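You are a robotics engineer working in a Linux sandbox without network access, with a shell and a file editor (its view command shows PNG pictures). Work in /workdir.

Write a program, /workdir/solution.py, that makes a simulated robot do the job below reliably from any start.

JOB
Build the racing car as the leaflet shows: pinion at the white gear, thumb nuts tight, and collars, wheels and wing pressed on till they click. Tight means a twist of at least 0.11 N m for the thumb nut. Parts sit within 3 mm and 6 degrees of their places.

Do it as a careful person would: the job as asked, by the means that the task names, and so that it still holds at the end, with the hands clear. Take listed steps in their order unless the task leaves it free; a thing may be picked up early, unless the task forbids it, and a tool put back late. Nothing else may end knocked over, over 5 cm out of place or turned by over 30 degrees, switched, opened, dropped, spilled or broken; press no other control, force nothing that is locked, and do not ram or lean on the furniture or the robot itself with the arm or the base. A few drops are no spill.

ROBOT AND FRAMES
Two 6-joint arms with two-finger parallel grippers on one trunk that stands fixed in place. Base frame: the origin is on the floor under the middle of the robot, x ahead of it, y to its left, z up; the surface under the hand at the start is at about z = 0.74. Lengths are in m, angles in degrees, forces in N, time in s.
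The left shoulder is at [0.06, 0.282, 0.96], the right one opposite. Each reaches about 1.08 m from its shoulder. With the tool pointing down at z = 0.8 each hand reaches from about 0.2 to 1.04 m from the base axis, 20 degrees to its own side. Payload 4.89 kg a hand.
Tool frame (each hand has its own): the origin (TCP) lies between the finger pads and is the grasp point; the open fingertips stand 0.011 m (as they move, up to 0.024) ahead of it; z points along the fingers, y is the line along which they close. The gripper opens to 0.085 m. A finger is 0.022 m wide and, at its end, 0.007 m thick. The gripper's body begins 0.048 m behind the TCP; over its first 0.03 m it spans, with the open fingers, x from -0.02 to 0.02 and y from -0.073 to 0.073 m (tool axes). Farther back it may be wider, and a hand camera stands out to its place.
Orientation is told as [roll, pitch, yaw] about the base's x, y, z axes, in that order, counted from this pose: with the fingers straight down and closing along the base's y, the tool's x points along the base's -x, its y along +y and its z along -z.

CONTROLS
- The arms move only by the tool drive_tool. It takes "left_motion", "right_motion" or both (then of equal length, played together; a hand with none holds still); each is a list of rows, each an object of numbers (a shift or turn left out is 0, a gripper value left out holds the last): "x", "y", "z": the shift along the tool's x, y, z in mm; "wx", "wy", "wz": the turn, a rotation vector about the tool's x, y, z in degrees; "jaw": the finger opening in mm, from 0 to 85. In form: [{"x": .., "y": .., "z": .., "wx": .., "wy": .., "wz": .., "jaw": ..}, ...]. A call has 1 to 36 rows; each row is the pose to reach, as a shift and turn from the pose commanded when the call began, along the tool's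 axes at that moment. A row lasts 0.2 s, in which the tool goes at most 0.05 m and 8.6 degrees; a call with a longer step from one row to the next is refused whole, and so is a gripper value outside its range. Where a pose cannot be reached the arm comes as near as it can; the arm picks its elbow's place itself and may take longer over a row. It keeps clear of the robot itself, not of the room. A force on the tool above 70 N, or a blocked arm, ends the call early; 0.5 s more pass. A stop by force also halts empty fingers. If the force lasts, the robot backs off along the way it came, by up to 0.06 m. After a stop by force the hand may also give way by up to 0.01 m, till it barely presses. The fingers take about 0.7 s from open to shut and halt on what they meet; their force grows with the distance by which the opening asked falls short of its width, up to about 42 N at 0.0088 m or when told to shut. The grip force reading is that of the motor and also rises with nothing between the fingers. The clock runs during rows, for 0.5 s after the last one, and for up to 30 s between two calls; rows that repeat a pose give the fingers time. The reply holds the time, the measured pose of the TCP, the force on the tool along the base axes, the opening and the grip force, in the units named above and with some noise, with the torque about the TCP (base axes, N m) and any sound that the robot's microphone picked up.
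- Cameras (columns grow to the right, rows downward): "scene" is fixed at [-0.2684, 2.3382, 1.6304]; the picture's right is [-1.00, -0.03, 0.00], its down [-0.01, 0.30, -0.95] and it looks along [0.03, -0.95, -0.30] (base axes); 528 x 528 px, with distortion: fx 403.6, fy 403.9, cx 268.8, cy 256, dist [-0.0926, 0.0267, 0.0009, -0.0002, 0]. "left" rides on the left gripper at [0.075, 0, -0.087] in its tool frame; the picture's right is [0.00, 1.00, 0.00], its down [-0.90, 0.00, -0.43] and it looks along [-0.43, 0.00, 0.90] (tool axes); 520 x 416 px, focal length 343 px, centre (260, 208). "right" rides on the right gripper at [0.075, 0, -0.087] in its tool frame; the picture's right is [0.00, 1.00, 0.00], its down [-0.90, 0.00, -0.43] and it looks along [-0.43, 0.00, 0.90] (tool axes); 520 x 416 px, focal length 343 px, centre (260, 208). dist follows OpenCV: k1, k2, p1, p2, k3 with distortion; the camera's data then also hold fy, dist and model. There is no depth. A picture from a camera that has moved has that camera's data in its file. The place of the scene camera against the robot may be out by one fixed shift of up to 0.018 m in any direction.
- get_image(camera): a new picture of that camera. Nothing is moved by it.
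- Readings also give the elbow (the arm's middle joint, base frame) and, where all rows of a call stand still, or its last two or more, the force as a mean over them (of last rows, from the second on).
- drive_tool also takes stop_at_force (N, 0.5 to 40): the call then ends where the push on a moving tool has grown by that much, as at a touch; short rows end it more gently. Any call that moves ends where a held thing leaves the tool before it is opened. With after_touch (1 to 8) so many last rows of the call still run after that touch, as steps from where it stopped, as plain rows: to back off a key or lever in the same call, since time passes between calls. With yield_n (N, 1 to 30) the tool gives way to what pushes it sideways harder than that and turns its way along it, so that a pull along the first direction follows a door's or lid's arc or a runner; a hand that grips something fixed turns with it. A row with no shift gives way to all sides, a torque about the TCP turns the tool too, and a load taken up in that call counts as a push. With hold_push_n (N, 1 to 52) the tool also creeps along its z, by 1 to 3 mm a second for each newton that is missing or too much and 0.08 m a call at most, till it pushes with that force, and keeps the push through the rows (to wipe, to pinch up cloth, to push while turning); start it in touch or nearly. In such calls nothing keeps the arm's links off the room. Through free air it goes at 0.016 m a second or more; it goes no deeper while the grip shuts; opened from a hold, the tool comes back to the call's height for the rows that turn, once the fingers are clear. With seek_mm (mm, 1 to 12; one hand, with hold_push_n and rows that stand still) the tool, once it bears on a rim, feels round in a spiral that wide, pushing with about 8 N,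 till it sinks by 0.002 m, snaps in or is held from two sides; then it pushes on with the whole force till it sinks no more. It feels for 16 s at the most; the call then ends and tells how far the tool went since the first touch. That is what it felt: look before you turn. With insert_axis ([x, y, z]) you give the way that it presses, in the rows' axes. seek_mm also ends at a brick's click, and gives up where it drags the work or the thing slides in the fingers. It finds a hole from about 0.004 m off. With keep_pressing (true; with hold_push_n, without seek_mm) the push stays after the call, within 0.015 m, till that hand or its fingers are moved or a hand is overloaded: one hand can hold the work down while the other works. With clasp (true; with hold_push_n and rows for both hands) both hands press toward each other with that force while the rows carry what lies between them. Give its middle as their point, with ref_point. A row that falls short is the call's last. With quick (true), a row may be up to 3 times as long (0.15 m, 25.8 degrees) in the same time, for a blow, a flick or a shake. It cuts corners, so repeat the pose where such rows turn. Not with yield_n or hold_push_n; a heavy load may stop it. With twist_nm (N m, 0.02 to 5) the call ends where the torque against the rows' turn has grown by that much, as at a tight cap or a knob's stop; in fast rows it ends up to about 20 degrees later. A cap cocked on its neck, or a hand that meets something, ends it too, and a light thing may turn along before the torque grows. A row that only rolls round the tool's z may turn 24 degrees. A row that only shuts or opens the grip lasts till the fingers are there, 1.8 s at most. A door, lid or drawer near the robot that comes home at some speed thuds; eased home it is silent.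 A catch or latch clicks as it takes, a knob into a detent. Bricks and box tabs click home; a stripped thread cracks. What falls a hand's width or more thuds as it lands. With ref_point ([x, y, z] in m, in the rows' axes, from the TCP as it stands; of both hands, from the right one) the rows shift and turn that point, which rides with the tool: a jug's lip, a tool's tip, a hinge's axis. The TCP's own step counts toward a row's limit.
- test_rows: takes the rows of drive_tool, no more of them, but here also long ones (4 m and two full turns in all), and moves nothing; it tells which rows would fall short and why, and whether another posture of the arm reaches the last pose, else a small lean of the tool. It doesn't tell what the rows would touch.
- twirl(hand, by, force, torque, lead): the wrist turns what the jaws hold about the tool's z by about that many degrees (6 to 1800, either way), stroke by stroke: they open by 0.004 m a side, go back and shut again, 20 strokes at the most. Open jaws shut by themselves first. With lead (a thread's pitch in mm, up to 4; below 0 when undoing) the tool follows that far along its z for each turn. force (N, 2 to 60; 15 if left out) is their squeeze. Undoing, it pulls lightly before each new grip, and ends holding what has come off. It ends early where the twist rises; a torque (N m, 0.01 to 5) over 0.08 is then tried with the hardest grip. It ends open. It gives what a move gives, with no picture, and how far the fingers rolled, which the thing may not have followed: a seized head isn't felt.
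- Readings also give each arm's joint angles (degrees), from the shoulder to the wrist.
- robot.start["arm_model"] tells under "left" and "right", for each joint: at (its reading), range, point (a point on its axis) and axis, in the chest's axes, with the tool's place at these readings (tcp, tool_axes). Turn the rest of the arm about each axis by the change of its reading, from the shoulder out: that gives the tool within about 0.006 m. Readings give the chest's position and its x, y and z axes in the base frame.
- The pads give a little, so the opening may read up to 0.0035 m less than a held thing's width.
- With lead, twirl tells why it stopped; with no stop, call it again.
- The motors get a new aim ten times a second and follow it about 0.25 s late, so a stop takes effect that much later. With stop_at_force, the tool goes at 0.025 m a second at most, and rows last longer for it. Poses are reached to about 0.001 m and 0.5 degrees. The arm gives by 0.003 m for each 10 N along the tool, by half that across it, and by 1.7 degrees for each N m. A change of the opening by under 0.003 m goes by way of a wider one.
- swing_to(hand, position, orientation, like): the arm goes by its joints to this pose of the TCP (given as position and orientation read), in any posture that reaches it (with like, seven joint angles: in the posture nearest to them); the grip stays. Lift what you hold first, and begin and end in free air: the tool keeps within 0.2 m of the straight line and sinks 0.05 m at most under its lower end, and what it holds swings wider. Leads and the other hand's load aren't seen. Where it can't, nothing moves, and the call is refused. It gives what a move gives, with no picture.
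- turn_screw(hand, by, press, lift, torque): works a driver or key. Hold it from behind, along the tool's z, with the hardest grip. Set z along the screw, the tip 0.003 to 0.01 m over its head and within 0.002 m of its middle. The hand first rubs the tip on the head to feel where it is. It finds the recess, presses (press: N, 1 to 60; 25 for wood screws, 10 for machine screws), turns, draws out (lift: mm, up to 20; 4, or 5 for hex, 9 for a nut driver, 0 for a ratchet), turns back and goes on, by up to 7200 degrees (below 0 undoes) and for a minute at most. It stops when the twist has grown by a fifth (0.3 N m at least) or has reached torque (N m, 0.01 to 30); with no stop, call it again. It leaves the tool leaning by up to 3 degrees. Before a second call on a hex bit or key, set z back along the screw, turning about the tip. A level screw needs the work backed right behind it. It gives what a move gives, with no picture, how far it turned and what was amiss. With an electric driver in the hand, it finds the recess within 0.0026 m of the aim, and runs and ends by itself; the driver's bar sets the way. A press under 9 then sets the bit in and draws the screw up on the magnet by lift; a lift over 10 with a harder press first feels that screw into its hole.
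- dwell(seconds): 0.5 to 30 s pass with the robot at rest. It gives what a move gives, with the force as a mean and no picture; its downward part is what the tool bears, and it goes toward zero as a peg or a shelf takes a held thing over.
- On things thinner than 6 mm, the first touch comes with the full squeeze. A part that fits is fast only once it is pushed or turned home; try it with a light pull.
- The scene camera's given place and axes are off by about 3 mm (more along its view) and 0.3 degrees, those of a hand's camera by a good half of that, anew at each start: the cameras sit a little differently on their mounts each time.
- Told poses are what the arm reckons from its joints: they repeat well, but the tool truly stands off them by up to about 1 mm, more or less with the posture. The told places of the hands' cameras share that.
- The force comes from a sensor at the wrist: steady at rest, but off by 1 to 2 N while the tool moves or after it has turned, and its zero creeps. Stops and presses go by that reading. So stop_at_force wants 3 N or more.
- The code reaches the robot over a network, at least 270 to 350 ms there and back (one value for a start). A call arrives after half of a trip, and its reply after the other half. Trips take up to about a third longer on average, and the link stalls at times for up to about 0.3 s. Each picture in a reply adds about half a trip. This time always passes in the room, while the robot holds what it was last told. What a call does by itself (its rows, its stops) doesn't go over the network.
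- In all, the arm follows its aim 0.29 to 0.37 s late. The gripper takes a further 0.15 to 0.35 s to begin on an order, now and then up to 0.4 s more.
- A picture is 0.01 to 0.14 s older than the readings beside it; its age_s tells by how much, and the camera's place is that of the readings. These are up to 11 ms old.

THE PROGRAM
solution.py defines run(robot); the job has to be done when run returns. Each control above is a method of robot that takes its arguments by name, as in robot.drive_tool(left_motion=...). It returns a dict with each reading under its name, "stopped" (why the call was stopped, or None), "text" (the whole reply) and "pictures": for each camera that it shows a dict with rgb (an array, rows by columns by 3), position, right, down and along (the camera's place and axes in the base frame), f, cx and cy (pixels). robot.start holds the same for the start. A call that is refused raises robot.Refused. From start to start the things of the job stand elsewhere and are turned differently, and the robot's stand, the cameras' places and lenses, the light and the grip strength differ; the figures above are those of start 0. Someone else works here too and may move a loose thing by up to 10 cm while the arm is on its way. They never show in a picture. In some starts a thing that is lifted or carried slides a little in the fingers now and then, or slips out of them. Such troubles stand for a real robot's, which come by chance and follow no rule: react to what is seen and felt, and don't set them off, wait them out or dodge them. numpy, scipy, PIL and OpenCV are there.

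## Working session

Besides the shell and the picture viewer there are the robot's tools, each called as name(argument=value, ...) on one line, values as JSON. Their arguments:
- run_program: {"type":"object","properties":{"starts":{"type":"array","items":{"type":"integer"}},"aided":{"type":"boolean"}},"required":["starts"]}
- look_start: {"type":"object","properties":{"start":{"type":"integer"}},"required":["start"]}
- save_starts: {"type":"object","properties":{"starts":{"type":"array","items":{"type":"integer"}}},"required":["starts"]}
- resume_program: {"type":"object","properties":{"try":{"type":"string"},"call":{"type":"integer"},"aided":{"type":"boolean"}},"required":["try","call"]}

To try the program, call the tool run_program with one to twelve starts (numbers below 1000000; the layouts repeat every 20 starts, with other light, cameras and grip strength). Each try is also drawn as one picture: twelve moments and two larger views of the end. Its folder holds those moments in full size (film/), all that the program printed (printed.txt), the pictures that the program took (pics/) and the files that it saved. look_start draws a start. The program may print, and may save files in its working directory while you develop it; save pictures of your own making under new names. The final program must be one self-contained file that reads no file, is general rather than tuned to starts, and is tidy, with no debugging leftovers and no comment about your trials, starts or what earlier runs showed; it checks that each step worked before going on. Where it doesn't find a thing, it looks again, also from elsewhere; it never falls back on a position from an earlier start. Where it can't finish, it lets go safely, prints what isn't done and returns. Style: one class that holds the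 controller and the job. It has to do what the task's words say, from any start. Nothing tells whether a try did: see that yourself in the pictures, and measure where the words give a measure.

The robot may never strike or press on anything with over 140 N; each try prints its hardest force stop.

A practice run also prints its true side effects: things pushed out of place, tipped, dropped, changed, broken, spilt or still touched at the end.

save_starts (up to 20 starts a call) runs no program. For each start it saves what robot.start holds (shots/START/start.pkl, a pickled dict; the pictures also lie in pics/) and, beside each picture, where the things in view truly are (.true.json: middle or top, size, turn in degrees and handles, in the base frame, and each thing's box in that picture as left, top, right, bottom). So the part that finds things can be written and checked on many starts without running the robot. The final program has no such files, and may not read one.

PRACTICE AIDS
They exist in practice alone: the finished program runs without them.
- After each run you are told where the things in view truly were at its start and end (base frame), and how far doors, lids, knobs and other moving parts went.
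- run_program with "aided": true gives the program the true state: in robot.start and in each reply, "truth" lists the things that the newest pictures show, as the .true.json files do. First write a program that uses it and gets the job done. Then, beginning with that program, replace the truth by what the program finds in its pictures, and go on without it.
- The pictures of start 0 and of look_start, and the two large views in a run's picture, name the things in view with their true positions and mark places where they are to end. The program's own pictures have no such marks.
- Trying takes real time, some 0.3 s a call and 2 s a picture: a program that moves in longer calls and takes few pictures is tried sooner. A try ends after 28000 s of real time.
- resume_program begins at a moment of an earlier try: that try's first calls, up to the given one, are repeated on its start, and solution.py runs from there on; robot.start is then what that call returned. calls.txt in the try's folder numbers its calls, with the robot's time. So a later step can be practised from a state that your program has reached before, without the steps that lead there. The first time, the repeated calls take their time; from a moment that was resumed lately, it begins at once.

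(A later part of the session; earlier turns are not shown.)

```bash
cd /workdir; cat src/c_vision.py
```

```text
# ---------------------------------------------------------------- pictures

# Each colour, against the bench's own: log red/green, log blue/green, the range of its
# saturation (as a factor on these two), its spread, and the range of its log brightness.
PALETTE = np.array([
    (-0.03, 0.10, 0.3, 1.6, 0.13, -4.0, -0.75),  # BLACK
    (0.00, 0.07, 0.3, 1.5, 0.09, -1.7, -0.35),   # GREY
    (-0.03, 0.06, 0.0, 1.8, 0.10, -0.7, 1.0),    # WHITE
    (1.20, -0.14, 0.5, 1.3, 0.16, -1.3, 0.7),    # RED
    (0.66, -0.92, 0.5, 1.6, 0.20, -1.3, 0.6),    # ORANGE
    (0.13, -0.54, 0.5, 1.5, 0.11, -1.3, 0.7),    # BRASS
    (0.12, -1.55, 0.5, 1.6, 0.20, -1.5, 0.2),    # YELLOW
    (-0.65, -0.19, 0.5, 1.8, 0.13, -1.3, 0.5),   # GREEN
    (-0.80, 0.30, 0.7, 1.8, 0.12, -1.1, 0.6),    # CYAN
    (-0.55, 0.47, 0.6, 1.7, 0.11, -1.3, 0.3),    # BLUE
    (0.52, 0.92, 0.5, 1.3, 0.17, -1.2, 0.6),     # PURPLE
    (-0.02, 0.02, -1.5, 1.5, 0.06, -0.4, 0.5),   # BENCH
    (-0.31, 0.17, 0.7, 1.3, 0.06, -0.7, 0.4),    # BLUE_MAT
    (-0.38, -0.10, 0.7, 1.3, 0.06, -0.6, 0.4),   # GREEN_MAT
], np.float32)
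DIRECTIONS = 8
NEUTRAL = 90


def likeness(tints, colours):
    """How well, from 0 to 1, tints (log red/green, log blue/green, log brightness) suit colours."""
    a, b, value = np.moveaxis(tints, -1, 0)
    to_a, to_b, pale, vivid, spread, dark, bright = np.moveaxis(PALETTE[colours], -1, 0)
    saturation = np.clip((a * to_a + b * to_b) / (to_a ** 2 + to_b ** 2), pale, vivid)
    off_hue = ((a - saturation * to_a) ** 2 + (b - saturation * to_b) ** 2) / spread ** 2
    return np.exp(-0.5 * (off_hue + ((value - np.clip(value, dark, bright)) / 0.15) ** 2))


def bench_white(pictures):
    """The bench's colour for one camera: the common tint that has the blue mat's beside it."""
    pixels = np.vstack([cv2.blur(picture["rgb"], (3, 3))[:250:2, ::2].reshape(-1, 3) for picture in pictures]) + 1.0
    a, b = np.log(pixels[:, ::2] / pixels[:, 1:2]).T
    counts = cv2.GaussianBlur(np.histogram2d(a, b, 100, [(-1, 1)] * 2)[0], (0, 0), 2.5) + 1
    both = counts * np.roll(counts, (20, -11), (0, 1))
    bench_a, bench_b = np.array(np.unravel_index(both.argmax(), both.shape)) * 0.02 - 0.99
    bench = pixels[np.hypot(a - bench_a, b - bench_b) < 0.08]
    return np.median(bench[bench[:, 1] >= 0.6 * np.percentile(bench[:, 1], 85)], 0).astype(np.float32)


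def make_view(picture, tool, mount, jaw, white):
    """A hand camera's picture with its pose, its tints and the pixels that the gripper leaves free."""
    tone = cv2.GaussianBlur(picture["rgb"].astype(np.float32), (0, 0), 0.6) / white
    logs = np.log(np.where(picture["rgb"] > 243, tone.max(2, keepdims=True), tone) + 0.04)
    view = SimpleNamespace(pose=tool @ mount, focal=picture["f"], tone=tone,
                           centre=np.array([picture["cx"], picture["cy"]]) - 0.5,
                           tints=np.dstack([logs[..., ::2] - logs[..., 1:2], logs.max(2)]),
                           free=np.zeros(tone.shape[:2], np.uint8), maps=None)
    view.free[3:-3, 3:-3] = 1
    for solid in gripper_shape(round(jaw)).solids[:6]:
        outline = silhouette(view, apply(tool, solid))
        cv2.fillConvexPoly(view.free, outline, 0)
        cv2.polylines(view.free, [outline], True, 0, 6)
    return view


def project(view, points):
    """Pixels of points, and the points in the camera's frame."""
    local = (points - view.pose[:3, 3]) @ view.pose[:3, :3]
    return local[..., :2] / np.maximum(local[..., 2:], 5) * view.focal + view.centre, local


def silhouette(view, points):
    return cv2.convexHull(np.clip(project(view, points)[0], -20000, 20000).round().astype(np.int32))


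def ground(view, pixels, height):
    """Where the rays of these pixels meet a level."""
    rays = np.insert((pixels - view.centre) / view.focal, 2, 1, axis=-1) @ view.pose[:3, :3].T
    return view.pose[:3, 3] + rays * (height - view.pose[2, 3]) / np.minimum(rays[..., 2:], -0.05)


def pixel_index(view, pixels):
    rows, columns = view.free.shape
    return (np.clip(pixels[..., 1] + 0.5, 0, rows - 1).astype(np.int32),
            np.clip(pixels[..., 0] + 0.5, 0, columns - 1).astype(np.int32))


def unhidden(points, eye, others):
    """Which points none of the other (shape, pose) pairs hides from the eye."""
    seen = np.ones(len(points), bool)
    rays = (points - eye) / np.linalg.norm(points - eye, axis=1, keepdims=True)
    for shape, pose in others:
        towards = pose[:3, 3] - eye
        near = np.flatnonzero(seen & (towards @ towards - (rays @ towards) ** 2 < (shape.radius + 1) ** 2))
        if len(near):
            back = inverse(pose)
            seen[near] = ~hides(shape, apply(back, points[near] - 1.5 * rays[near]), apply(back, eye), 0.6)
    return seen


def in_sight(view, points, others):
    """Which points lie in the picture, behind neither the gripper nor other things."""
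    seen = view.free[pixel_index(view, project(view, points)[0])] > 0
    seen[seen] = unhidden(points[seen], view.pose[:3, 3], others)
    return seen


def visible_edges(view, shape, pose, others):
    """Indices of the edge samples in sight, which are outline, and their share of all that face the eye."""
    index, outline = edges_seen(shape, apply(inverse(pose), view.pose[:3, 3]), 1500)
    seen = in_sight(view, apply(pose, shape.edge[index]), others)
    return index[seen], outline[seen], seen.sum() / max(len(seen), 1)


def edge_normals(view, local, along):
    normals = np.cross(local, along @ view.pose[:3, :3])[:, :2]
    return normals / (np.linalg.norm(normals, axis=1, keepdims=True) + 1e-9)


def match_edges(view, shape, pose, index, reach):
    """Looks across each model edge for the picture's edge.

    Gives the offsets in pixels, their weights, and how the offsets change as the points move.
    """
    pixels, local = project(view, apply(pose, shape.edge[index]))
    normals = edge_normals(view, local, shape.edge_along[index] @ pose[:3, :3].T)
    steps = np.arange(-reach - 1, reach + 1.01, 0.5)
    across = pixels[:, None] + steps[:, None] * normals[:, None]
    profile = sum(cv2.remap(view.tone, (across + side * normals[:, None, ::-1] * [1, -1]).astype(np.float32),
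                            None, cv2.INTER_CUBIC, borderMode=cv2.BORDER_REPLICATE) for side in (-1, 0, 1)) / 3
    slope = np.linalg.norm(profile[:, 2:] - profile[:, :-2], axis=2)
    before, peak, after = slope[:, :-2], slope[:, 1:-1], slope[:, 2:]
    offsets = steps[2:-2] + np.clip(0.25 * (before - after) / np.minimum(before - 2 * peak + after, -1e-6), -1, 1)
    weights = ((peak > before) & (peak >= after)) * peak ** 2 / (peak ** 2 + 0.07 ** 2)
    best = np.arange(len(index)), np.argmax(weights * np.sqrt(peak) * np.exp(-(offsets / reach) ** 2), 1)
    change = np.c_[normals, -np.sum(normals * local[:, :2], 1) / local[:, 2]] * view.focal / local[:, 2:]
    return offsets[best], weights[best], change @ view.pose[:3, :3].T


def fit(views, shape, pose, spread, others=(), axes=np.eye(4), reach=3):
    """Moves a pose till the shape's edges lie on those of the pictures.

    The spread tells how far it may shift along, and turn about, each of the axes.
    """
    stiffness = 1 / (np.array(spread, float) + 1e-4) ** 2
    frame, moved = axes[:3, :3], np.zeros(6)
    for stage, search in enumerate((reach, reach, max(reach // 2, 2), 2, 2, 1.5, 1.5)):
        if stage in (0, 3):
            sights = [(view, visible_edges(view, shape, pose, others)[0]) for view in views]
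        normal, gradient = np.diag(stiffness), -stiffness * moved
        for view, index in sights:
            if len(index) > 8:
                offsets, weights, change = match_edges(view, shape, pose, index, search)
                weights = weights / (1 + (offsets / (0.4 * search)) ** 2) ** 2 * min(1, 60 / len(index))
                levers = np.radians(np.cross(shape.edge[index] @ pose[:3, :3].T, change))
                jacobian = np.c_[change @ frame, levers @ frame]
                normal = normal + jacobian.T @ (jacobian * weights[:, None])
                gradient = gradient + jacobian.T @ (weights * offsets)
        step = np.linalg.solve(normal, gradient)
        moved += step
        pose = shift(*(pose[:3, 3] + frame @ step[:3])) @ turn(*(frame @ step[3:])) @ shift(*-pose[:3, 3]) @ pose
    return pose


def agreement(view, shape, pose, others=()):
    """How well, from 0 to 1, a picture shows the shape's edges and colours there, and the share in sight."""
    index, outline, share = visible_edges(view, shape, pose, others)
    skin = skin_seen(shape, apply(inverse(pose), view.pose[:3, 3]), 400)
    skin = skin[in_sight(view, apply(pose, shape.skin[skin]), others)]
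    if len(index) < 12 or len(skin) < 8:
        return 0.0, 0.0
    offsets, weights, _ = match_edges(view, shape, pose, index, 2)
    slack = 0.8 + 0.4 * view.focal / np.linalg.norm(pose[:3, 3] - view.pose[:3, 3])
    edges = np.average(weights * np.exp(-(offsets / slack) ** 2), weights=np.where(outline, 1, 0.4))
    colours = shape.skin_colour[skin]
    like = likeness(view.tints[pixel_index(view, project(view, apply(pose, shape.skin[skin]))[0])], colours)
    return edges * np.average(like, weights=np.bincount(colours)[colours] ** -0.5), share


def verdict(views, shape, pose, others=()):
    """The agreement over all pictures, with more say for those that show much of it from near."""
    scores, says = [0.0], [0.05]
    for view in views:
        score, share = agreement(view, shape, pose, others)
        scores.append(score)
        says.append(share ** 2 * 450 / np.linalg.norm(pose[:3, 3] - view.pose[:3, 3]))
    return np.average(scores, weights=says)


def find_mount(pictures):
    """The camera's true pose on the gripper, from where its pictures show the open fingers."""
    blend = {**pictures[0], "rgb": np.mean([picture["rgb"] for picture in pictures], 0)}
    view = make_view(blend, np.eye(4), CAMERA, OPEN, np.float32(170))
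    view.free[:] = 1
    view.free[378:] = view.free[318:, :108] = view.free[318:, -108:] = 0
    index, outline, _ = visible_edges(view, OPEN_FINGERS, np.eye(4), ())
    rim_only = SimpleNamespace(**{**vars(OPEN_FINGERS), "edge_sharp": False})
    index = index[outline]
    local = project(view, rim_only.edge[index])[1]
    normals = edge_normals(view, local, rim_only.edge_along[index])
    outward = (rim_only.side_a + rim_only.side_b)[index] @ CAMERA[:3, :3]
    normals *= np.sign(np.sum(np.cross(local, rim_only.edge_along[index] @ CAMERA[:3, :3]) * outward, 1))[:, None]
    trials = np.mgrid[-4.5:4.6:0.5, -4.5:4.6:0.5, -9:9.1].reshape(3, -1).T @ CAMERA[:3, :3].T
    pixels = project(view, rim_only.edge[index] + trials[:, None])[0]
    outside, inside = (cv2.remap(view.tints[..., 2], (pixels + side * normals).astype(np.float32), None,
                                 cv2.INTER_LINEAR) for side in (1.5, -1.5))
    rough = shift(*trials[np.mean(outside - inside, 1).argmax()])
    return inverse(fit([view], rim_only, rough, (2, 2, 2, 0.15, 0.15, 0.15))) @ CAMERA


def cue_maps(view):
    """One map for each colour, then one for each direction of edges."""
    if view.maps is None:
        maps = [cv2.GaussianBlur(likeness(view.tints, colour), (0, 0), 1.0) for colour in range(ANY)]
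        by_column, by_row = (cv2.Sobel(view.tone, -1, *order) / 8 for order in ((1, 0), (0, 1)))
        for angle in np.arange(DIRECTIONS) * np.pi / DIRECTIONS:
            cos, sin = np.float32([np.cos(angle), np.sin(angle)])
            slope = np.maximum(np.linalg.norm(cos * by_column + sin * by_row, axis=2)
                               - np.linalg.norm(cos * by_row - sin * by_column, axis=2), 0)
            maps.append(cv2.GaussianBlur(slope / (slope + 0.1), (0, 0), 1.0) * 1.4)
        view.maps = np.where(view.free > 0, np.minimum(maps, 1) * 255, NEUTRAL).astype(np.uint8)
    return view.maps


def sweep(view, shape, pose, shifts):
    """The best of many shifts of one pose by the picture's cue maps, as (score, pose)."""
    eye, maps = apply(inverse(pose), view.pose[:3, 3]), cue_maps(view)
    (index, outline), skin = edges_seen(shape, eye, 160), skin_seen(shape, eye, 120)
    if not len(index) or not len(skin):
        return 0.0, pose
    edge, colours = apply(pose, shape.edge[index]), shape.skin_colour[skin]
    normals = edge_normals(view, project(view, edge)[1], shape.edge_along[index] @ pose[:3, :3].T)
    directions = ANY + np.round(heading(normals.T) / 180 * DIRECTIONS).astype(int) % DIRECTIONS
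    scores = 1.0
    for points, layers, weights in ((edge, directions, np.where(outline, 1, 0.4)),
                                    (apply(pose, shape.skin[skin]), colours, np.bincount(colours)[colours] ** -0.5)):
        rows, columns = pixel_index(view, project(view, points + shifts[:, None])[0])
        scores = scores * (maps[layers, rows, columns] @ weights) / (255 * weights.sum())
    return scores.max(), shift(*shifts[scores.argmax()]) @ pose


def level_grid(half, step):
    steps = np.arange(-round(half / step), round(half / step) + 1) * step
    return np.array([(x, y, 0.0) for x in steps for y in steps if np.hypot(x, y) <= half + step / 2])


def blobs(view, colour, height, others):
    """Patches of a colour that no known thing explains, as (place on that level, area)."""
    maps = cue_maps(view)
    if colour == WHITE:
        print_marks = cv2.morphologyEx(view.tints[..., 2], cv2.MORPH_BLACKHAT, np.ones((7, 7)))
        paper = cv2.medianBlur(np.maximum(maps[WHITE], maps[BENCH]), 11) > 150
        patches = cv2.GaussianBlur(np.float32((print_marks > 0.1) & paper), (0, 0), 4) > 0.17
    else:
        patches = (maps[colour] > 90) & (maps[colour] > maps[BENCH:ANY].max(0))
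    patches = cv2.morphologyEx(patches * view.free, cv2.MORPH_CLOSE, np.ones((3, 3)))
    for shape, pose in others:
        for solid in shape.solids:
            outline = silhouette(view, apply(pose, solid))
            cv2.fillConvexPoly(patches, outline, 0)
            cv2.polylines(patches, [outline], True, 0, 3)
    patches = cv2.morphologyEx(patches, cv2.MORPH_OPEN, np.ones((5, 5) if colour <= WHITE else (2, 2)))
    _, _, stats, middles = cv2.connectedComponentsWithStats(patches)
    places = ground(view, middles[1:], height)
    return zip(places, stats[1:, cv2.CC_STAT_AREA] * (project(view, places)[1][:, 2] / view.focal) ** 2)


def on_bench(place):
    return 230 < place[0] < 1070 and -800 < place[1] < 600


def find_car(views):
    """The best pose of the chassis and its score; the search starts from the orange motor cradle."""
    best, tried = (0.0, None), []
    seeds = [(area, place, view) for view in views for place, area in blobs(view, ORANGE, PLATE_Z + 6, ())
             if 700 < area < 4500 and on_bench(place)]
    for _, place, view in sorted(seeds, key=lambda seed: abs(seed[0] - 1900)):
        if sum(np.linalg.norm(place - other) < 40 for other in tried) >= 2:
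            continue
        tried.append(place)
        rough = [sweep(view, CHASSIS, shift(*place) @ turn(z=yaw) @ shift(0, -80, -6), level_grid(20, 4))
                 for yaw in range(0, 360, 5)]
        pose = max(rough, key=first)[1]
        pose = max((sweep(view, CHASSIS, pose @ turn(z=yaw), level_grid(4.5, 1.5)) for yaw in range(-2, 3)), key=first)[1]
        for reach in (5, 3):
            pose = fit(views, CHASSIS, pose, (5, 5, 0.3, 0, 0, 2), reach=reach)
        best = max(best, (verdict(views, CHASSIS, pose), pose), key=first)
    return best


def first(pair):
    return pair[0]


def veiled(view, place, radius, others):
    """The view with neutral cues wherever other things hide the level around a place."""
    middle, local = project(view, place)
    half = int(min(radius * view.focal / max(local[2], 50), 200))
    pixels = (middle + np.mgrid[-half:half:2, -half:half:2].reshape(2, -1).T).round()
    hidden = np.zeros_like(view.free)
    hidden[pixel_index(view, pixels)] = ~unhidden(ground(view, pixels, place[2]), view.pose[:3, 3], others)
    maps = np.where(cv2.dilate(hidden, np.ones((5, 5))), np.uint8(NEUTRAL), cue_maps(view))
    return SimpleNamespace(**{**vars(view), "maps": maps})


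def poses_near(views, view, shape, rests, place, others):
    """The likeliest poses, with their scores, of a shape that rests on the bench near a place in one view."""
    view = veiled(view, place, shape.radius + 25, others)
    step = max(2.2 * np.linalg.norm(place - view.pose[:3, 3]) / view.focal, 0.04 * shape.radius)
    swing = min(np.degrees(1.6 * step / shape.radius), 15)
    grid = level_grid(min(0.5 * shape.radius + 6, 24), step)
    rough = [(*sweep(view, shape, shift(*place[:2]) @ turn(z=yaw) @ rest, grid), period)
             for rest, period in rests for yaw in np.arange(0, period or 1, swing)]
    found = []
    while rough and len(found) < 2 + len(rests):
        score, start, period = max(rough, key=first)
        rough = [other for other in rough if other[0] > 0.7 * score
                 and (gap(other[1], start)[1] > 25 or abs(other[1][2, 3] - start[2, 3]) > 1)]
        pose = fit(views, shape, start, (4, 4, 0, 0, 0, 8 if period else 0), others, reach=4)
        found.append((verdict(views, shape, pose, others), pose))
    return found


def find_parts(views, kind, rests, others, wanted):
    """Poses, with their scores, in which parts of a kind are lying on the bench."""
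    found, shape = [], kind.shape
    height = np.mean([rest[2, 3] for rest, _ in rests])
    seeds = [(place, view) for view in views for colour in kind.keys
             for place, area in blobs(view, colour, height, others)
             if kind.area[0] < area < kind.area[1] and on_bench(place) and wanted(place)]
    tried = []
    for place, view in sorted(seeds, key=lambda seed: np.linalg.norm(seed[0] - seed[1].pose[:3, 3])):
        sure = [pose[:3, 3] for score, pose in found if score > 1.5 * kind.least]
        if sum(np.linalg.norm(place - other) < 0.4 * shape.radius + 5 for other in tried + 2 * sure) < 4:
            tried.append(place)
            found += poses_near(views, view, shape, rests, place, others)
    return credible(found, kind, others)


def credible(found, kind, others):
    return [(score, pose) for score, pose in found
            if score > kind.least and not any(overlap(kind.shape, pose, *other) for other in others)]


def resemblance(view, maps, shape, rotations, places):
    """For many poses, roughly how well the cue maps of a view suit the shape."""
    def cues(points, layers):
        pixels = project(view, points @ rotations.transpose(0, 2, 1) + places[:, None])[0]
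        return maps[(layers, *pixel_index(view, pixels))] / 255

    def facing(points, normals):
        return eyes @ normals.T > np.sum(points * normals, 1)

    eyes = np.einsum("nij,ni->nj", rotations, view.pose[:3, 3] - places)
    skin = thinned(np.flatnonzero(shape.skin_colour != ANY), 160)
    colours = shape.skin_colour[skin]
    shown = facing(shape.skin[skin], shape.skin_normal[skin]) * np.bincount(colours)[colours] ** -0.5
    edge = thinned(np.flatnonzero(np.sum(shape.side_a * shape.side_b, 1) < 0.8), 160)
    outline = facing(shape.edge[edge], shape.side_a[edge]) != facing(shape.edge[edge], shape.side_b[edge])
    normals = np.cross(shape.edge[edge] - eyes[:, None], shape.edge_along[edge]) @ (view.pose[:3, :3].T @ rotations).mT
    directions = ANY + np.round(heading(normals.T).T / 180 * DIRECTIONS).astype(int) % DIRECTIONS
    return (np.average(cues(shape.skin[skin], colours), 1, shown + 1e-6)
            * (0.15 + np.average(cues(shape.edge[edge], directions), 1, outline + 1e-6)))


def find_askew(views, kind, place, others):
    """Poses, with their scores, of a part that has come to lie near a place, on the car or against anything else."""
    shape, maps, random = kind.shape, [], np.random.default_rng(0)
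    for view in views:
        maps.append(cue_maps(view).copy())
        for other, pose in others:
            for solid, colour in zip(other.solids, other.colours):
                if colour != ANY:
                    cv2.fillConvexPoly(maps[-1][colour], silhouette(view, apply(pose, solid)), NEUTRAL)
        maps[-1] = np.minimum(maps[-1], cue_maps(view))

    def scored(rotations, places):
        return sum(resemblance(*pair, shape, rotations, places) for pair in zip(views, maps))

    count = 20000
    lies = np.array([rest[:3, :3] for rest, _ in kind.rests[:1] * 4 + ON_SIDES + ON_TOP])
    rotations = Rotation.from_rotvec(np.outer(random.uniform(0, 2 * np.pi, count), EZ)).as_matrix() @ random.choice(lies, count)
    places = np.c_[random.normal(place[:2], 45, (count, 2)), random.uniform(TABLE_Z + 4, PLATE_Z + 55, count)]
    scores = scored(rotations, places)
    for count, step in ((1200, 5), (500, 3.5), (250, 2), (120, 1)):
        best = np.argsort(-scores)[:count]
        rotations, places, scores = rotations[best], places[best], scores[best]
        for _ in range(25):
            turned = Rotation.from_rotvec(random.normal(0, step / shape.radius, (count, 3)) * 1.5).as_matrix() @ rotations
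            moved = places + random.normal(0, 0.5 * step, (count, 3))
            new = scored(turned, moved)
            better = new > scores
            rotations[better], places[better], scores[better] = turned[better], moved[better], new[better]
    starts, found = [], []
    for index in np.argsort(-scores):
        start = shift(*places[index])
        start[:3, :3] = rotations[index]
        if len(starts) < 12 and all(np.hypot(*gap(start, other)) > 15 for other in starts):
            starts.append(start)
            pose = fit(views, shape, fit(views, shape, start, (3, 3, 3, 8, 8, 8), others, reach=5), (1, 1, 1, 4, 4, 4), others)
            found.append((verdict(views, shape, pose, others), pose))
    return credible(found, kind, others)


def axle_hole_contrast(view, shape, pose):
    """How many times rougher the middle of the wheel's face towards the camera looks than the rest of it."""
    face = np.sign(apply(inverse(pose), view.pose[:3, 3])[0]) * shape.corners[:, 0].max()
    disc = level_grid(11, 0.5)[:, ::-1]
    brightness = np.log(view.tone[pixel_index(view, project(view, apply(pose, disc + face * EX))[0])].sum(1) + 0.1)
    _, y, z = disc.T
    middle, around = np.hypot(y, z) < 3.5, np.hypot(y, z) > 6
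    terms = np.c_[np.ones(len(y)), y, z, y * y, y * z, z * z]
    rough = (brightness - terms @ np.linalg.lstsq(terms[around], brightness[around], rcond=None)[0]) ** 2
    return np.sqrt(rough[middle].mean() / (rough[around].mean() + 0.015 ** 2))


def facing_right(views, shape, pose, expected, others):
    """The wheel's pose with its x pointing from the flat face, which has the axle hole, to the dished one."""
    votes = 0.1 * pose[:3, 0] @ expected[:3, 0]
    for view in views:
        eye = apply(inverse(pose), view.pose[:3, 3])
        if abs(eye[0]) - 15 > 0.25 * np.linalg.norm(eye) and visible_edges(view, shape, pose, others)[2] > 0.8:
            flat_side = axle_hole_contrast(view, shape, pose) > 2.8
            votes += (1 if flat_side == (eye[0] < 0) else -1) * 300 / np.linalg.norm(eye)
    return pose if votes > 0 else pose @ turn(z=180)


def find_in_hand(view, shape, tool, in_hand):
    """The pose of a held part in the tool's frame; it may have slid or turned between the pads."""
    expected = tool @ in_hand
    steady = fit([view], shape, expected, (1, 0.4, 0.4, 0.3, 1, 0.5), axes=tool, reach=4)
    slides = (level_grid(12, 1)[:, [0, 2, 1]] + 5 * EZ) @ tool[:3, :3].T
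    pivot = tool @ shift(*in_hand[:3, 3])
    rough = max((sweep(view, shape, pivot @ turn(y=angle) @ inverse(pivot) @ expected, slides)
                 for angle in range(-24, 25, 3)), key=first)[1]
    slid = fit([view], shape, rough, (2, 0.4, 2, 0.3, 4, 0.5), axes=tool, reach=4)
    has_slid = agreement(view, shape, slid)[0] > 1.1 * agreement(view, shape, steady)[0] + 0.02
    return inverse(tool) @ (slid if has_slid else steady)


def overlap(shape, pose, other_shape, other_pose):
    inner = 0.9 * shape.skin[shape.skin_colour != ANY]
    return (gap(pose, other_pose)[0] < shape.radius + other_shape.radius
            and np.mean(distance(other_shape, apply(inverse(other_pose) @ pose, inner)) < 0) > 0.03)
```

```bash
cd /workdir; cat src/d_plan.py
```

```text
# ---------------------------------------------------------------- the leaflet's steps

DOWN = turn(y=180)


def pinch(width, beyond, headings=(0, 180), centre=(0, 0, 0), rolls=(0,), cost=0.0, aside=(), proper=True):
    """Ways to grip across one width of a part, as (cost, width, proper, tool pose in the part's frame).

    The fingers close along the part's y, turned by a heading about its z and by a roll about its x.
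    They lean about that line, and their tips reach beyond the centre by one of the given lengths.
    Grips aside of the centre or askew aren't proper: they only bring a part to a better spot.
    """
    variants = [(0, 0)] + [(along, 0) for along in aside] + [(0, -10), (0, 10)] * bool(aside)
    return [(cost + rank + 0.12 * abs(lean) + 0.06 * abs(roll - rolls[0]) + 0.08 * abs(along) + 0.2 * abs(askew),
             width, proper and not (along or askew),
             shift(*centre) @ turn(x=roll) @ shift(*turn(z=yaw % 180)[:3, 0] * along) @ turn(z=yaw) @ turn(x=askew)
             @ DOWN @ turn(y=lean) @ shift(z=depth - tip_depth(width)))
            for yaw in headings for roll in rolls for rank, depth in enumerate(beyond) for along, askew in variants
            for lean in (*range(-180, 180, 15), -8, 8, -22, 22, -38, 38, -52, 52)]


def by_corners(width, angle, beyond):
    return pinch(width, beyond, (angle, -angle, 180 + angle, 180 - angle), cost=4, aside=(-6, -3, 3, 6), proper=False)


def make_kind(name, keys, area, least, period, grips, tumbles=(), round_about=None, chock=0, reversible=False):
    """A kind of part: how it may lie on the bench, how to find it there, and how to grip it.

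    It is sought by patches of its key colours with an area in the given range, and has to reach
    the least score.  Upright, it looks the same again after a turn by the period (0: by any turn).
    """
    shape, symmetries = SHAPES[name], [np.eye(4)]
    if round_about is not None:
        symmetries = [turn(*(round_about * angle)) for angle in range(0, 360, 15)]
    elif period == 180:
        symmetries.append(turn(z=180))
    if reversible:
        symmetries += [turn(x=180) @ symmetry for symmetry in symmetries]
    rolls = [turn(x=angle) for angle in range(0, 360, 1 if round_about is EX else 180 if reversible else 360)]
    rests = [(shift(z=TABLE_Z - lowest(shape, pose)) @ pose, period) for pose, period in [(np.eye(4), period), *tumbles]]
    if chock:
        rests.insert(0, (shift(z=chock) @ rests[0][0], period))
    costs, widths, proper, poses = map(np.array, zip(*grips))
    return SimpleNamespace(name=name, shape=shape, keys=keys, area=area, least=least, rests=rests,
                           is_wheel=bool(chock), symmetries=np.array(symmetries), rolls=np.array(rolls),
                           grips=poses, grip_costs=costs, grip_widths=widths, proper=proper)


def righted(kind, pose):
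    """Of the poses in which a part looks the same, the most upright one."""
    return max(pose @ kind.rolls, key=lambda twin: twin[2, 2])


ACROSS, ALL_ROUND = (90, 270), range(0, 360, 30)
ON_SIDES = [(turn(x=90), 360), (turn(x=-90), 360), (turn(y=90), 360), (turn(y=-90), 360)]
ON_RIM, ON_END, ON_TOP = [(turn(x=90), 180)], [(turn(y=-90), 0)], [(turn(x=180), 360)]
WHEEL_GRIPS = [grip for yaw, cost in ((0, 0), (180, 2))
               for grip in pinch(44, (8,), (yaw,), rolls=(0, -15, 15, -30, 30), cost=cost)]
KINDS = {kind.name: kind for kind in (
    make_kind("motor", [PURPLE], (300, 2500), 0.22, 360, pinch(35.5, (3.5,), rolls=(7,), aside=(-15, 15)), ON_END, EX),
    make_kind("wing", [RED], (1200, 5500), 0.27, 360,
              pinch(32, (6,), centre=(0, -0.7, 6), rolls=(0, 14), aside=(-40, -20, 20, 40)), ON_SIDES[2:]),
    make_kind("brace", [RED], (700, 3500), 0.33, 180, pinch(16, (1.2, -0.4, -1.8, -3.2), aside=(-45, -25, 25, 45))),
    make_kind("receiver", [GREEN], (80, 1100), 0.27, 360,
              pinch(20, (2, 0, -2), aside=(-14, -7, 7, 14))
              + pinch(26, (2, 0, -2), ACROSS, cost=0.5, aside=(-12, -6, 6, 12))
              + by_corners(31.5, 52, (5, 2)), ON_SIDES + ON_TOP),
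    make_kind("controller", [BLUE], (80, 1600), 0.2, 180,
              pinch(28, (3.5, 1.5, 0), aside=(-18, -12, -6, 6, 12, 18))
              + pinch(32, (3.5, 1.5, 0), ACROSS, cost=0.2, aside=(-16, -11, -6, 6, 11, 16))
              + by_corners(41.5, 49, (5, 2)), ON_SIDES[::2] + ON_TOP),
    make_kind("collar", [CYAN], (30, 400), 0.26, 0, pinch(14, (2.6, 1, -0.4, -1.6), ALL_ROUND),
              ON_RIM, EZ, reversible=True),
    make_kind("nut", [BRASS], (60, 500), 0.3, 0, pinch(17, (2.6, 1, -0.4, -1.6), ALL_ROUND),
              ON_RIM, EZ, reversible=True),
    make_kind("wide", [BLACK], (600, 3200), 0.33, 180, WHEEL_GRIPS, ON_END, EX, chock=3),
    make_kind("narrow", [BLACK], (500, 2500), 0.33, 180, WHEEL_GRIPS, ON_END, EX, chock=3),
    make_kind("servo", [RED, GREY], (40, 1300), 0.2, 360, pinch(36, (3, 0, -2), ACROSS, aside=(-10, -5, 5, 10))
              + pinch(15.5, (3, 0), aside=(-12, 12), proper=False), ON_SIDES),
    make_kind("bumper", [GREY], (1000, 4500), 0.33, 180, pinch(28, (4, 2, 0), aside=(-34, -18, 18, 34)),
              reversible=True),
    make_kind("battery", [WHITE], (250, 6000), 0.33, 180, pinch(47, (2, 0), centre=(-33, 0, 0), aside=(-10, 33))),
)}


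def make_step(name, seat, entry, fastening=None, way=-EZ):
    """A part's seat in the car's frame, the way it goes on, and how far from the seat it first engages."""
    facing = turn(z=180) if way[0] > 0 else np.eye(4)
    return SimpleNamespace(kind=KINDS[name], seat=shift(*seat) @ facing, entry=entry, fastening=fastening, way=way)


STEPS = [
    make_step("motor", (0, 80, 19.2), 10),
    make_step("controller", (20.3, -24, 10), 4),
    make_step("receiver", (-20.8, -24, 7.3), 4),
    make_step("servo", (0, -60, 13), 6.3),
    make_step("battery", (0, 26, 9), 5.2),
    make_step("brace", (0, 26, 20.5), 15),
    *[make_step("nut", (55 * side, 26, 28), 10, "screw") for side in (1, -1)],
    make_step("bumper", (0, -122, 7.4), 38),
    *[make_step("collar", (22 * side, -122, 20), 22, "click") for side in (1, -1)],
    *[make_step("narrow", (69.5 * side, -91, 15), 14, "click", -side * EX) for side in (1, -1)],
    *[make_step("wide", (65 * side, 105, 15), 14, "click", -side * EX) for side in (1, -1)],
    make_step("wing", (0, 128.2, 54.6), 10, "click"),
]
TIGHT_NM = 0.15
PITCH = 0.8


# ---------------------------------------------------------------- reach and clearance

SIDES = {"left": 1, "right": -1}
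LONGEST_STRETCH = 803
STEEPEST = 62


def posture(hand, tools):
    """For tool poses: the arm's bearing, the stretch and height of its forearm's end, and the wrist's roll."""
    wrist = tools[..., :3, 3] - 242 * tools[..., :3, 2] - (60, 420 * SIDES[hand], 960)
    offset = np.arcsin(np.minimum(134 / np.hypot(wrist[..., 0], wrist[..., 1]), 1))
    bearing = np.arctan2(wrist[..., 1], wrist[..., 0]) + SIDES[hand] * offset
    ahead = np.stack([np.cos(bearing), np.sin(bearing), 0 * bearing], -1)
    link = np.cross(tools[..., :3, 2], np.cross(EZ, ahead))
    link /= np.linalg.norm(link, axis=-1, keepdims=True) + 1e-9
    end = wrist - 100 * link
    roll = np.arctan2(-np.sum(tools[..., :3, 1] * link, -1), -np.sum(tools[..., :3, 0] * link, -1))
    return SimpleNamespace(bearing=np.degrees(bearing), stretch=np.hypot(np.sum(end * ahead, -1), end[..., 2]),
                           height=end[..., 2] + 960, roll=np.degrees(roll))


def slant(tools):
    return np.degrees(np.arccos(np.clip(-tools[..., 2, 2], -1, 1)))


def effort(hand, tools, steepest=STEEPEST):
    """How awkward tool poses are for an arm; infinite where it can't take them, or not clear of the bench."""
    arm = posture(hand, tools)
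    able = ((arm.stretch > 170) & (arm.stretch < LONGEST_STRETCH) & (np.abs(arm.roll) < 168)
            & (arm.height > TABLE_Z + 115) & (slant(tools) < steepest) & (SIDES[hand] * tools[..., 1, 3] > -230))
    return np.where(able, arm.stretch / 200 + np.maximum(arm.stretch - 760, 0) / 25
                    + np.maximum(260 - arm.stretch, 0) / 40 + (arm.roll / 130) ** 2 + 0.05 * slant(tools), np.inf)


def within_reach(hand, tool):
    """The tool pose, drawn in towards the shoulder as far as needed."""
    for _ in range(3):
        arm = posture(hand, tool)
        tool = shift(*turn(z=arm.bearing)[:3, 0] * min(0, LONGEST_STRETCH + 6 - arm.stretch)) @ tool
    return tool


def glide(hand, waypoints, step):
    """Poses through the waypoints, for which the wrist never rolls through the end of its range."""
    knots = []
    for tool in waypoints:
        lean = np.cross(-EZ, tool[:3, 2])
        lean *= slant(tool) / (np.linalg.norm(lean) + 1e-9)
        arm = posture(hand, tool)
        yaw = heading((turn(*-lean) @ tool @ DOWN)[:3, 0])
        knots.append(np.r_[tool[:3, 3], lean[:2], yaw + 360 * round((arm.bearing + arm.roll - yaw) / 360)])
    path = []
    for a, b in zip(knots, knots[1:]):
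        count = int(np.ceil(max(np.linalg.norm((b - a)[:3]) / step, np.linalg.norm((b - a)[3:]) / 7) - 0.01))
        path += [shift(*at[:3]) @ turn(*at[3:5]) @ turn(z=at[5]) @ DOWN for at in np.linspace(a, b, count + 1)[1:]]
    return [pose for a, b in zip([waypoints[0]] + path, path) for pose in between(a, b, step + 1, 7.8)]


def clearance(shape, pose, others):
    """The least distance from a shape to other (shape, pose) pairs, up to 30."""
    least, back = 30.0, inverse(pose)
    for other, other_pose in others:
        if gap(pose, other_pose)[0] < min(shape.radius, 170) + other.radius + 30:
            points = apply(back @ other_pose, other.points)
            points = points[np.all((points > shape.corners.min(0) - least) & (points < shape.corners.max(0) + least), 1)]
            if len(points):
                least = min(least, distance(shape, points).min())
    return least


def room_for(loads, tool, others):
    """The clearance of (shape, pose in the tool's frame) pairs with the tool at this pose."""
    return min(clearance(shape, tool @ pose, others) for shape, pose in loads)


def finger_room(tool, jaws, others):
    """The gripper's clearance at each of these openings, also a little way back; negative if it is in the bench."""
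    shapes = [gripper_shape(round(jaw)) for jaw in jaws]
    if lowest(shapes[0], tool) < TABLE_Z + 1:
        return -1.0
    room = 30.0
    for shape, back in [(shapes[0], 0), (shapes[1], 0), (shapes[1], 20), (shapes[1], 45)]:
        room = min(room, clearance(shape, tool @ shift(z=-back), others))
        if room < 0:
            break
    return room


def purchase(shape, grip, width):
    """How far inside the rims of both pads a part bears on them."""
    x, y, z = apply(inverse(grip), shape.points).T
    side, tip = 11 - np.abs(x), tip_depth(width) - z
    inside = np.min([side, tip, 0.7 * (side + tip) - 2], 0)
    return min(inside[y > y.max() - 2].max(), inside[y < y.min() + 2].max())


def plan_grip(kind, pose, goals, others, steepest=STEEPEST, relay=False, present=None):
    """The easiest way to take a part where it lies and set it at one of the goals, or None.

    A grip in line with the present (hand, tool) is preferred.
    """
    picks = pose @ kind.symmetries[:, None] @ kind.grips
    places = shift(z=5 * relay) @ np.array(goals)[:, None] @ kind.grips
    setting = {hand: effort(hand, places, steepest) for hand in HANDS}
    options, rooms, best = [], {}, None
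    for hand in HANDS:
        costs = effort(hand, picks) + kind.grip_costs + setting[hand].min(0) + np.where(kind.proper | relay, 0, np.inf)
        costs[1:] += 0.5
        if present and present[0] == hand:
            costs -= 1.5 * (np.sum(picks[..., :3, :3] * present[1][:3, :3], (2, 3)) > 2.98)
        options += [(costs[index], hand, *index) for index in zip(*np.nonzero(np.isfinite(costs)))]

    def room(tool, *jaws):
        key = (jaws, *tool[:3].round(2).ravel())
        if key not in rooms:
            rooms[key] = finger_room(tool, jaws, others)
        return rooms[key]

    for cost, hand, symmetry, grip in sorted(options):
        if best and cost >= best.cost:
            break
        width, tool, efforts = kind.grip_widths[grip], picks[symmetry, grip], setting[hand][:, grip]
        hold = 7 if kind.proper[grip] else purchase(kind.shape, kind.grips[grip], width)
        if hold < 2.4 or room(tool, width, width + 6) < 0.8:
            continue
        goal = next((goals[index] for index in np.argsort(efforts)
                     if np.isfinite(efforts[index]) and room(places[index, grip], width, width + 5) > 0.3), None)
        for spare, penalty in ((14, 0), (6, 1.5)):
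            free = room(tool, width, width + spare)
            total = cost + penalty + 0.6 * max(0, 5 - free) + 2 * max(0, 7 - hold)
            if goal is not None and free > 0.8 and (not best or total < best.cost):
                best = SimpleNamespace(cost=total, hand=hand, tool=tool, width=width, opening=width + spare,
                                       shape=kind.shape, in_hand=inverse(kind.grips[grip]), goal=goal, relay=relay)
    if best:
        best.way_out = way_out(loads_of(best), best.tool, others)
    return best if best and best.way_out else None


def loads_of(grip):
    return [(gripper_shape(round(grip.width)), np.eye(4)), (grip.shape, grip.in_hand)]


def way_out(loads, tool, others):
    """Tool poses that draw the loads out from under whatever overhangs them and then lift them, or None."""
    def room(x, y, z):
        return room_for(loads, shift(x, y, z) @ tool, others)

    needed = min(room(0, 0, 2), 1.3) - 0.3
    ways, visited = [(0, [(0, 0, 2)])], {(0, 0)}
    while ways:
        cost, way = heapq.heappop(ways)
        x, y, z = way[-1]
        if all(room(x, y, z + rise) > (3 if x or y else needed) for rise in range(6, 60, 7)):
            return [shift(*at) @ tool for at in way + [(x, y, z + rise) for rise in range(4, 21, 4)]]
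        for dx, dy in itertools.product((-4, 0, 4), repeat=2):
            if (x + dx, y + dy) not in visited and len(way) < 22:
                visited.add((x + dx, y + dy))
                free, at = max((room(*at), at) for at in ((x + dx, y + dy, z + dz) for dz in (0, 2, 4)))
                if free > needed:
                    heapq.heappush(ways, (cost + np.hypot(dx, dy) * (1 + 4 / max(free, 0.5)), way + [at]))
    return None


def plan_route(hand, here, goal, loads, others, step):
    """Tool poses up, over and down to the goal that keep the loads clear of the car and the leaflet."""
    routes = []
    for pull, rise in itertools.product((0, 60, 150), (0, 15, 30, 50, 80)):
        ends = []
        for tool in (here, goal):
            low = min(lowest(shape, tool @ pose) for shape, pose in loads)
            ends.append(within_reach(hand, shift(z=max(0, TABLE_Z + 60 + rise - low)) @ tool))
        nearer = [shift(x=-np.clip(end[0, 3] - 500, 0, pull)) @ end for end in ends]
        needed = min(18, *(room_for(loads, shift(z=150) @ tool, others) - 1 for tool in (here, goal)))
        spare = min(room_for(loads, tool, others) for tool in [ends[0], *glide(hand, [ends[0], *nearer, ends[1]], 20)])
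        routes.append((spare, glide(hand, [here, ends[0], *nearer, ends[1], goal], step) + [goal]))
        if spare > needed:
            break
    return max(routes, key=first)[1]


VIEWPOINTS = np.array([turn(z=yaw) @ DOWN @ turn(y=lean) @ CAMERA
                       for yaw in range(0, 360, 20) for lean in (-30, -15, 0, 15, 45)])


def plan_look(place, reach, others, eyes):
    """The easiest (hand, tool pose) whose camera has a clear sight of a place, from elsewhere than the given eyes."""
    cameras = shift(*place) @ VIEWPOINTS @ shift(z=-reach)
    tools = cameras @ inverse(CAMERA)
    sameness = sum(8 * np.exp(-(np.linalg.norm(cameras[:, :3, 3] - eye, axis=1) / (0.6 * reach)) ** 2) for eye in eyes)
    options = [(cost, hand, index) for hand in HANDS for index, cost in enumerate(effort(hand, tools) + sameness)]
    best = np.inf, None
    for cost, hand, index in sorted(options):
        if cost >= best[0]:
            break
        cost += 14 * np.mean(~unhidden(place + level_grid(16, 8), cameras[index, :3, 3], others))
        if cost < best[0] and finger_room(tools[index], (OPEN, OPEN), others) > 20:
            best = cost, (hand, tools[index])
    return best[1]


def free_spots(views, near, radius, others):
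    """Places, nearest first, where the pictures show nothing but the blue mat or the bench for this far around."""
    disc = level_grid(radius, 4)
    grounds = [cv2.medianBlur(cue_maps(view)[[BENCH, BLUE_MAT]].max(0), 9) for view in views]
    spots = [np.array([x, y, TABLE_Z]) for x in range(415, 860, 25) for y in range(-500, 501, 25)]
    for spot in sorted(spots, key=lambda spot: np.linalg.norm(spot - near)):
        bare = np.max([cues[pixel_index(view, project(view, spot + disc)[0])] for view, cues in zip(views, grounds)], 0)
        if np.mean(bare > 120) > 0.99 and all(
                np.linalg.norm((apply(pose, shape.points) - spot)[:, :2], axis=1).min() > radius + 15
                for shape, pose in others):
            yield spot


def next_try(misses):
    """The likeliest offset of an opening from where it is seen, given the offsets at which it was missed."""
    offsets = level_grid(3.5, 0.25)[:, :2]
    chance = np.exp(-np.linalg.norm(offsets, axis=1) / 1.2)
    for miss in misses:
        chance *= 1 - 0.9 * np.exp(-np.sum((offsets - miss) ** 2, 1) / 0.8 ** 2)
    return offsets[chance.argmax()]
```

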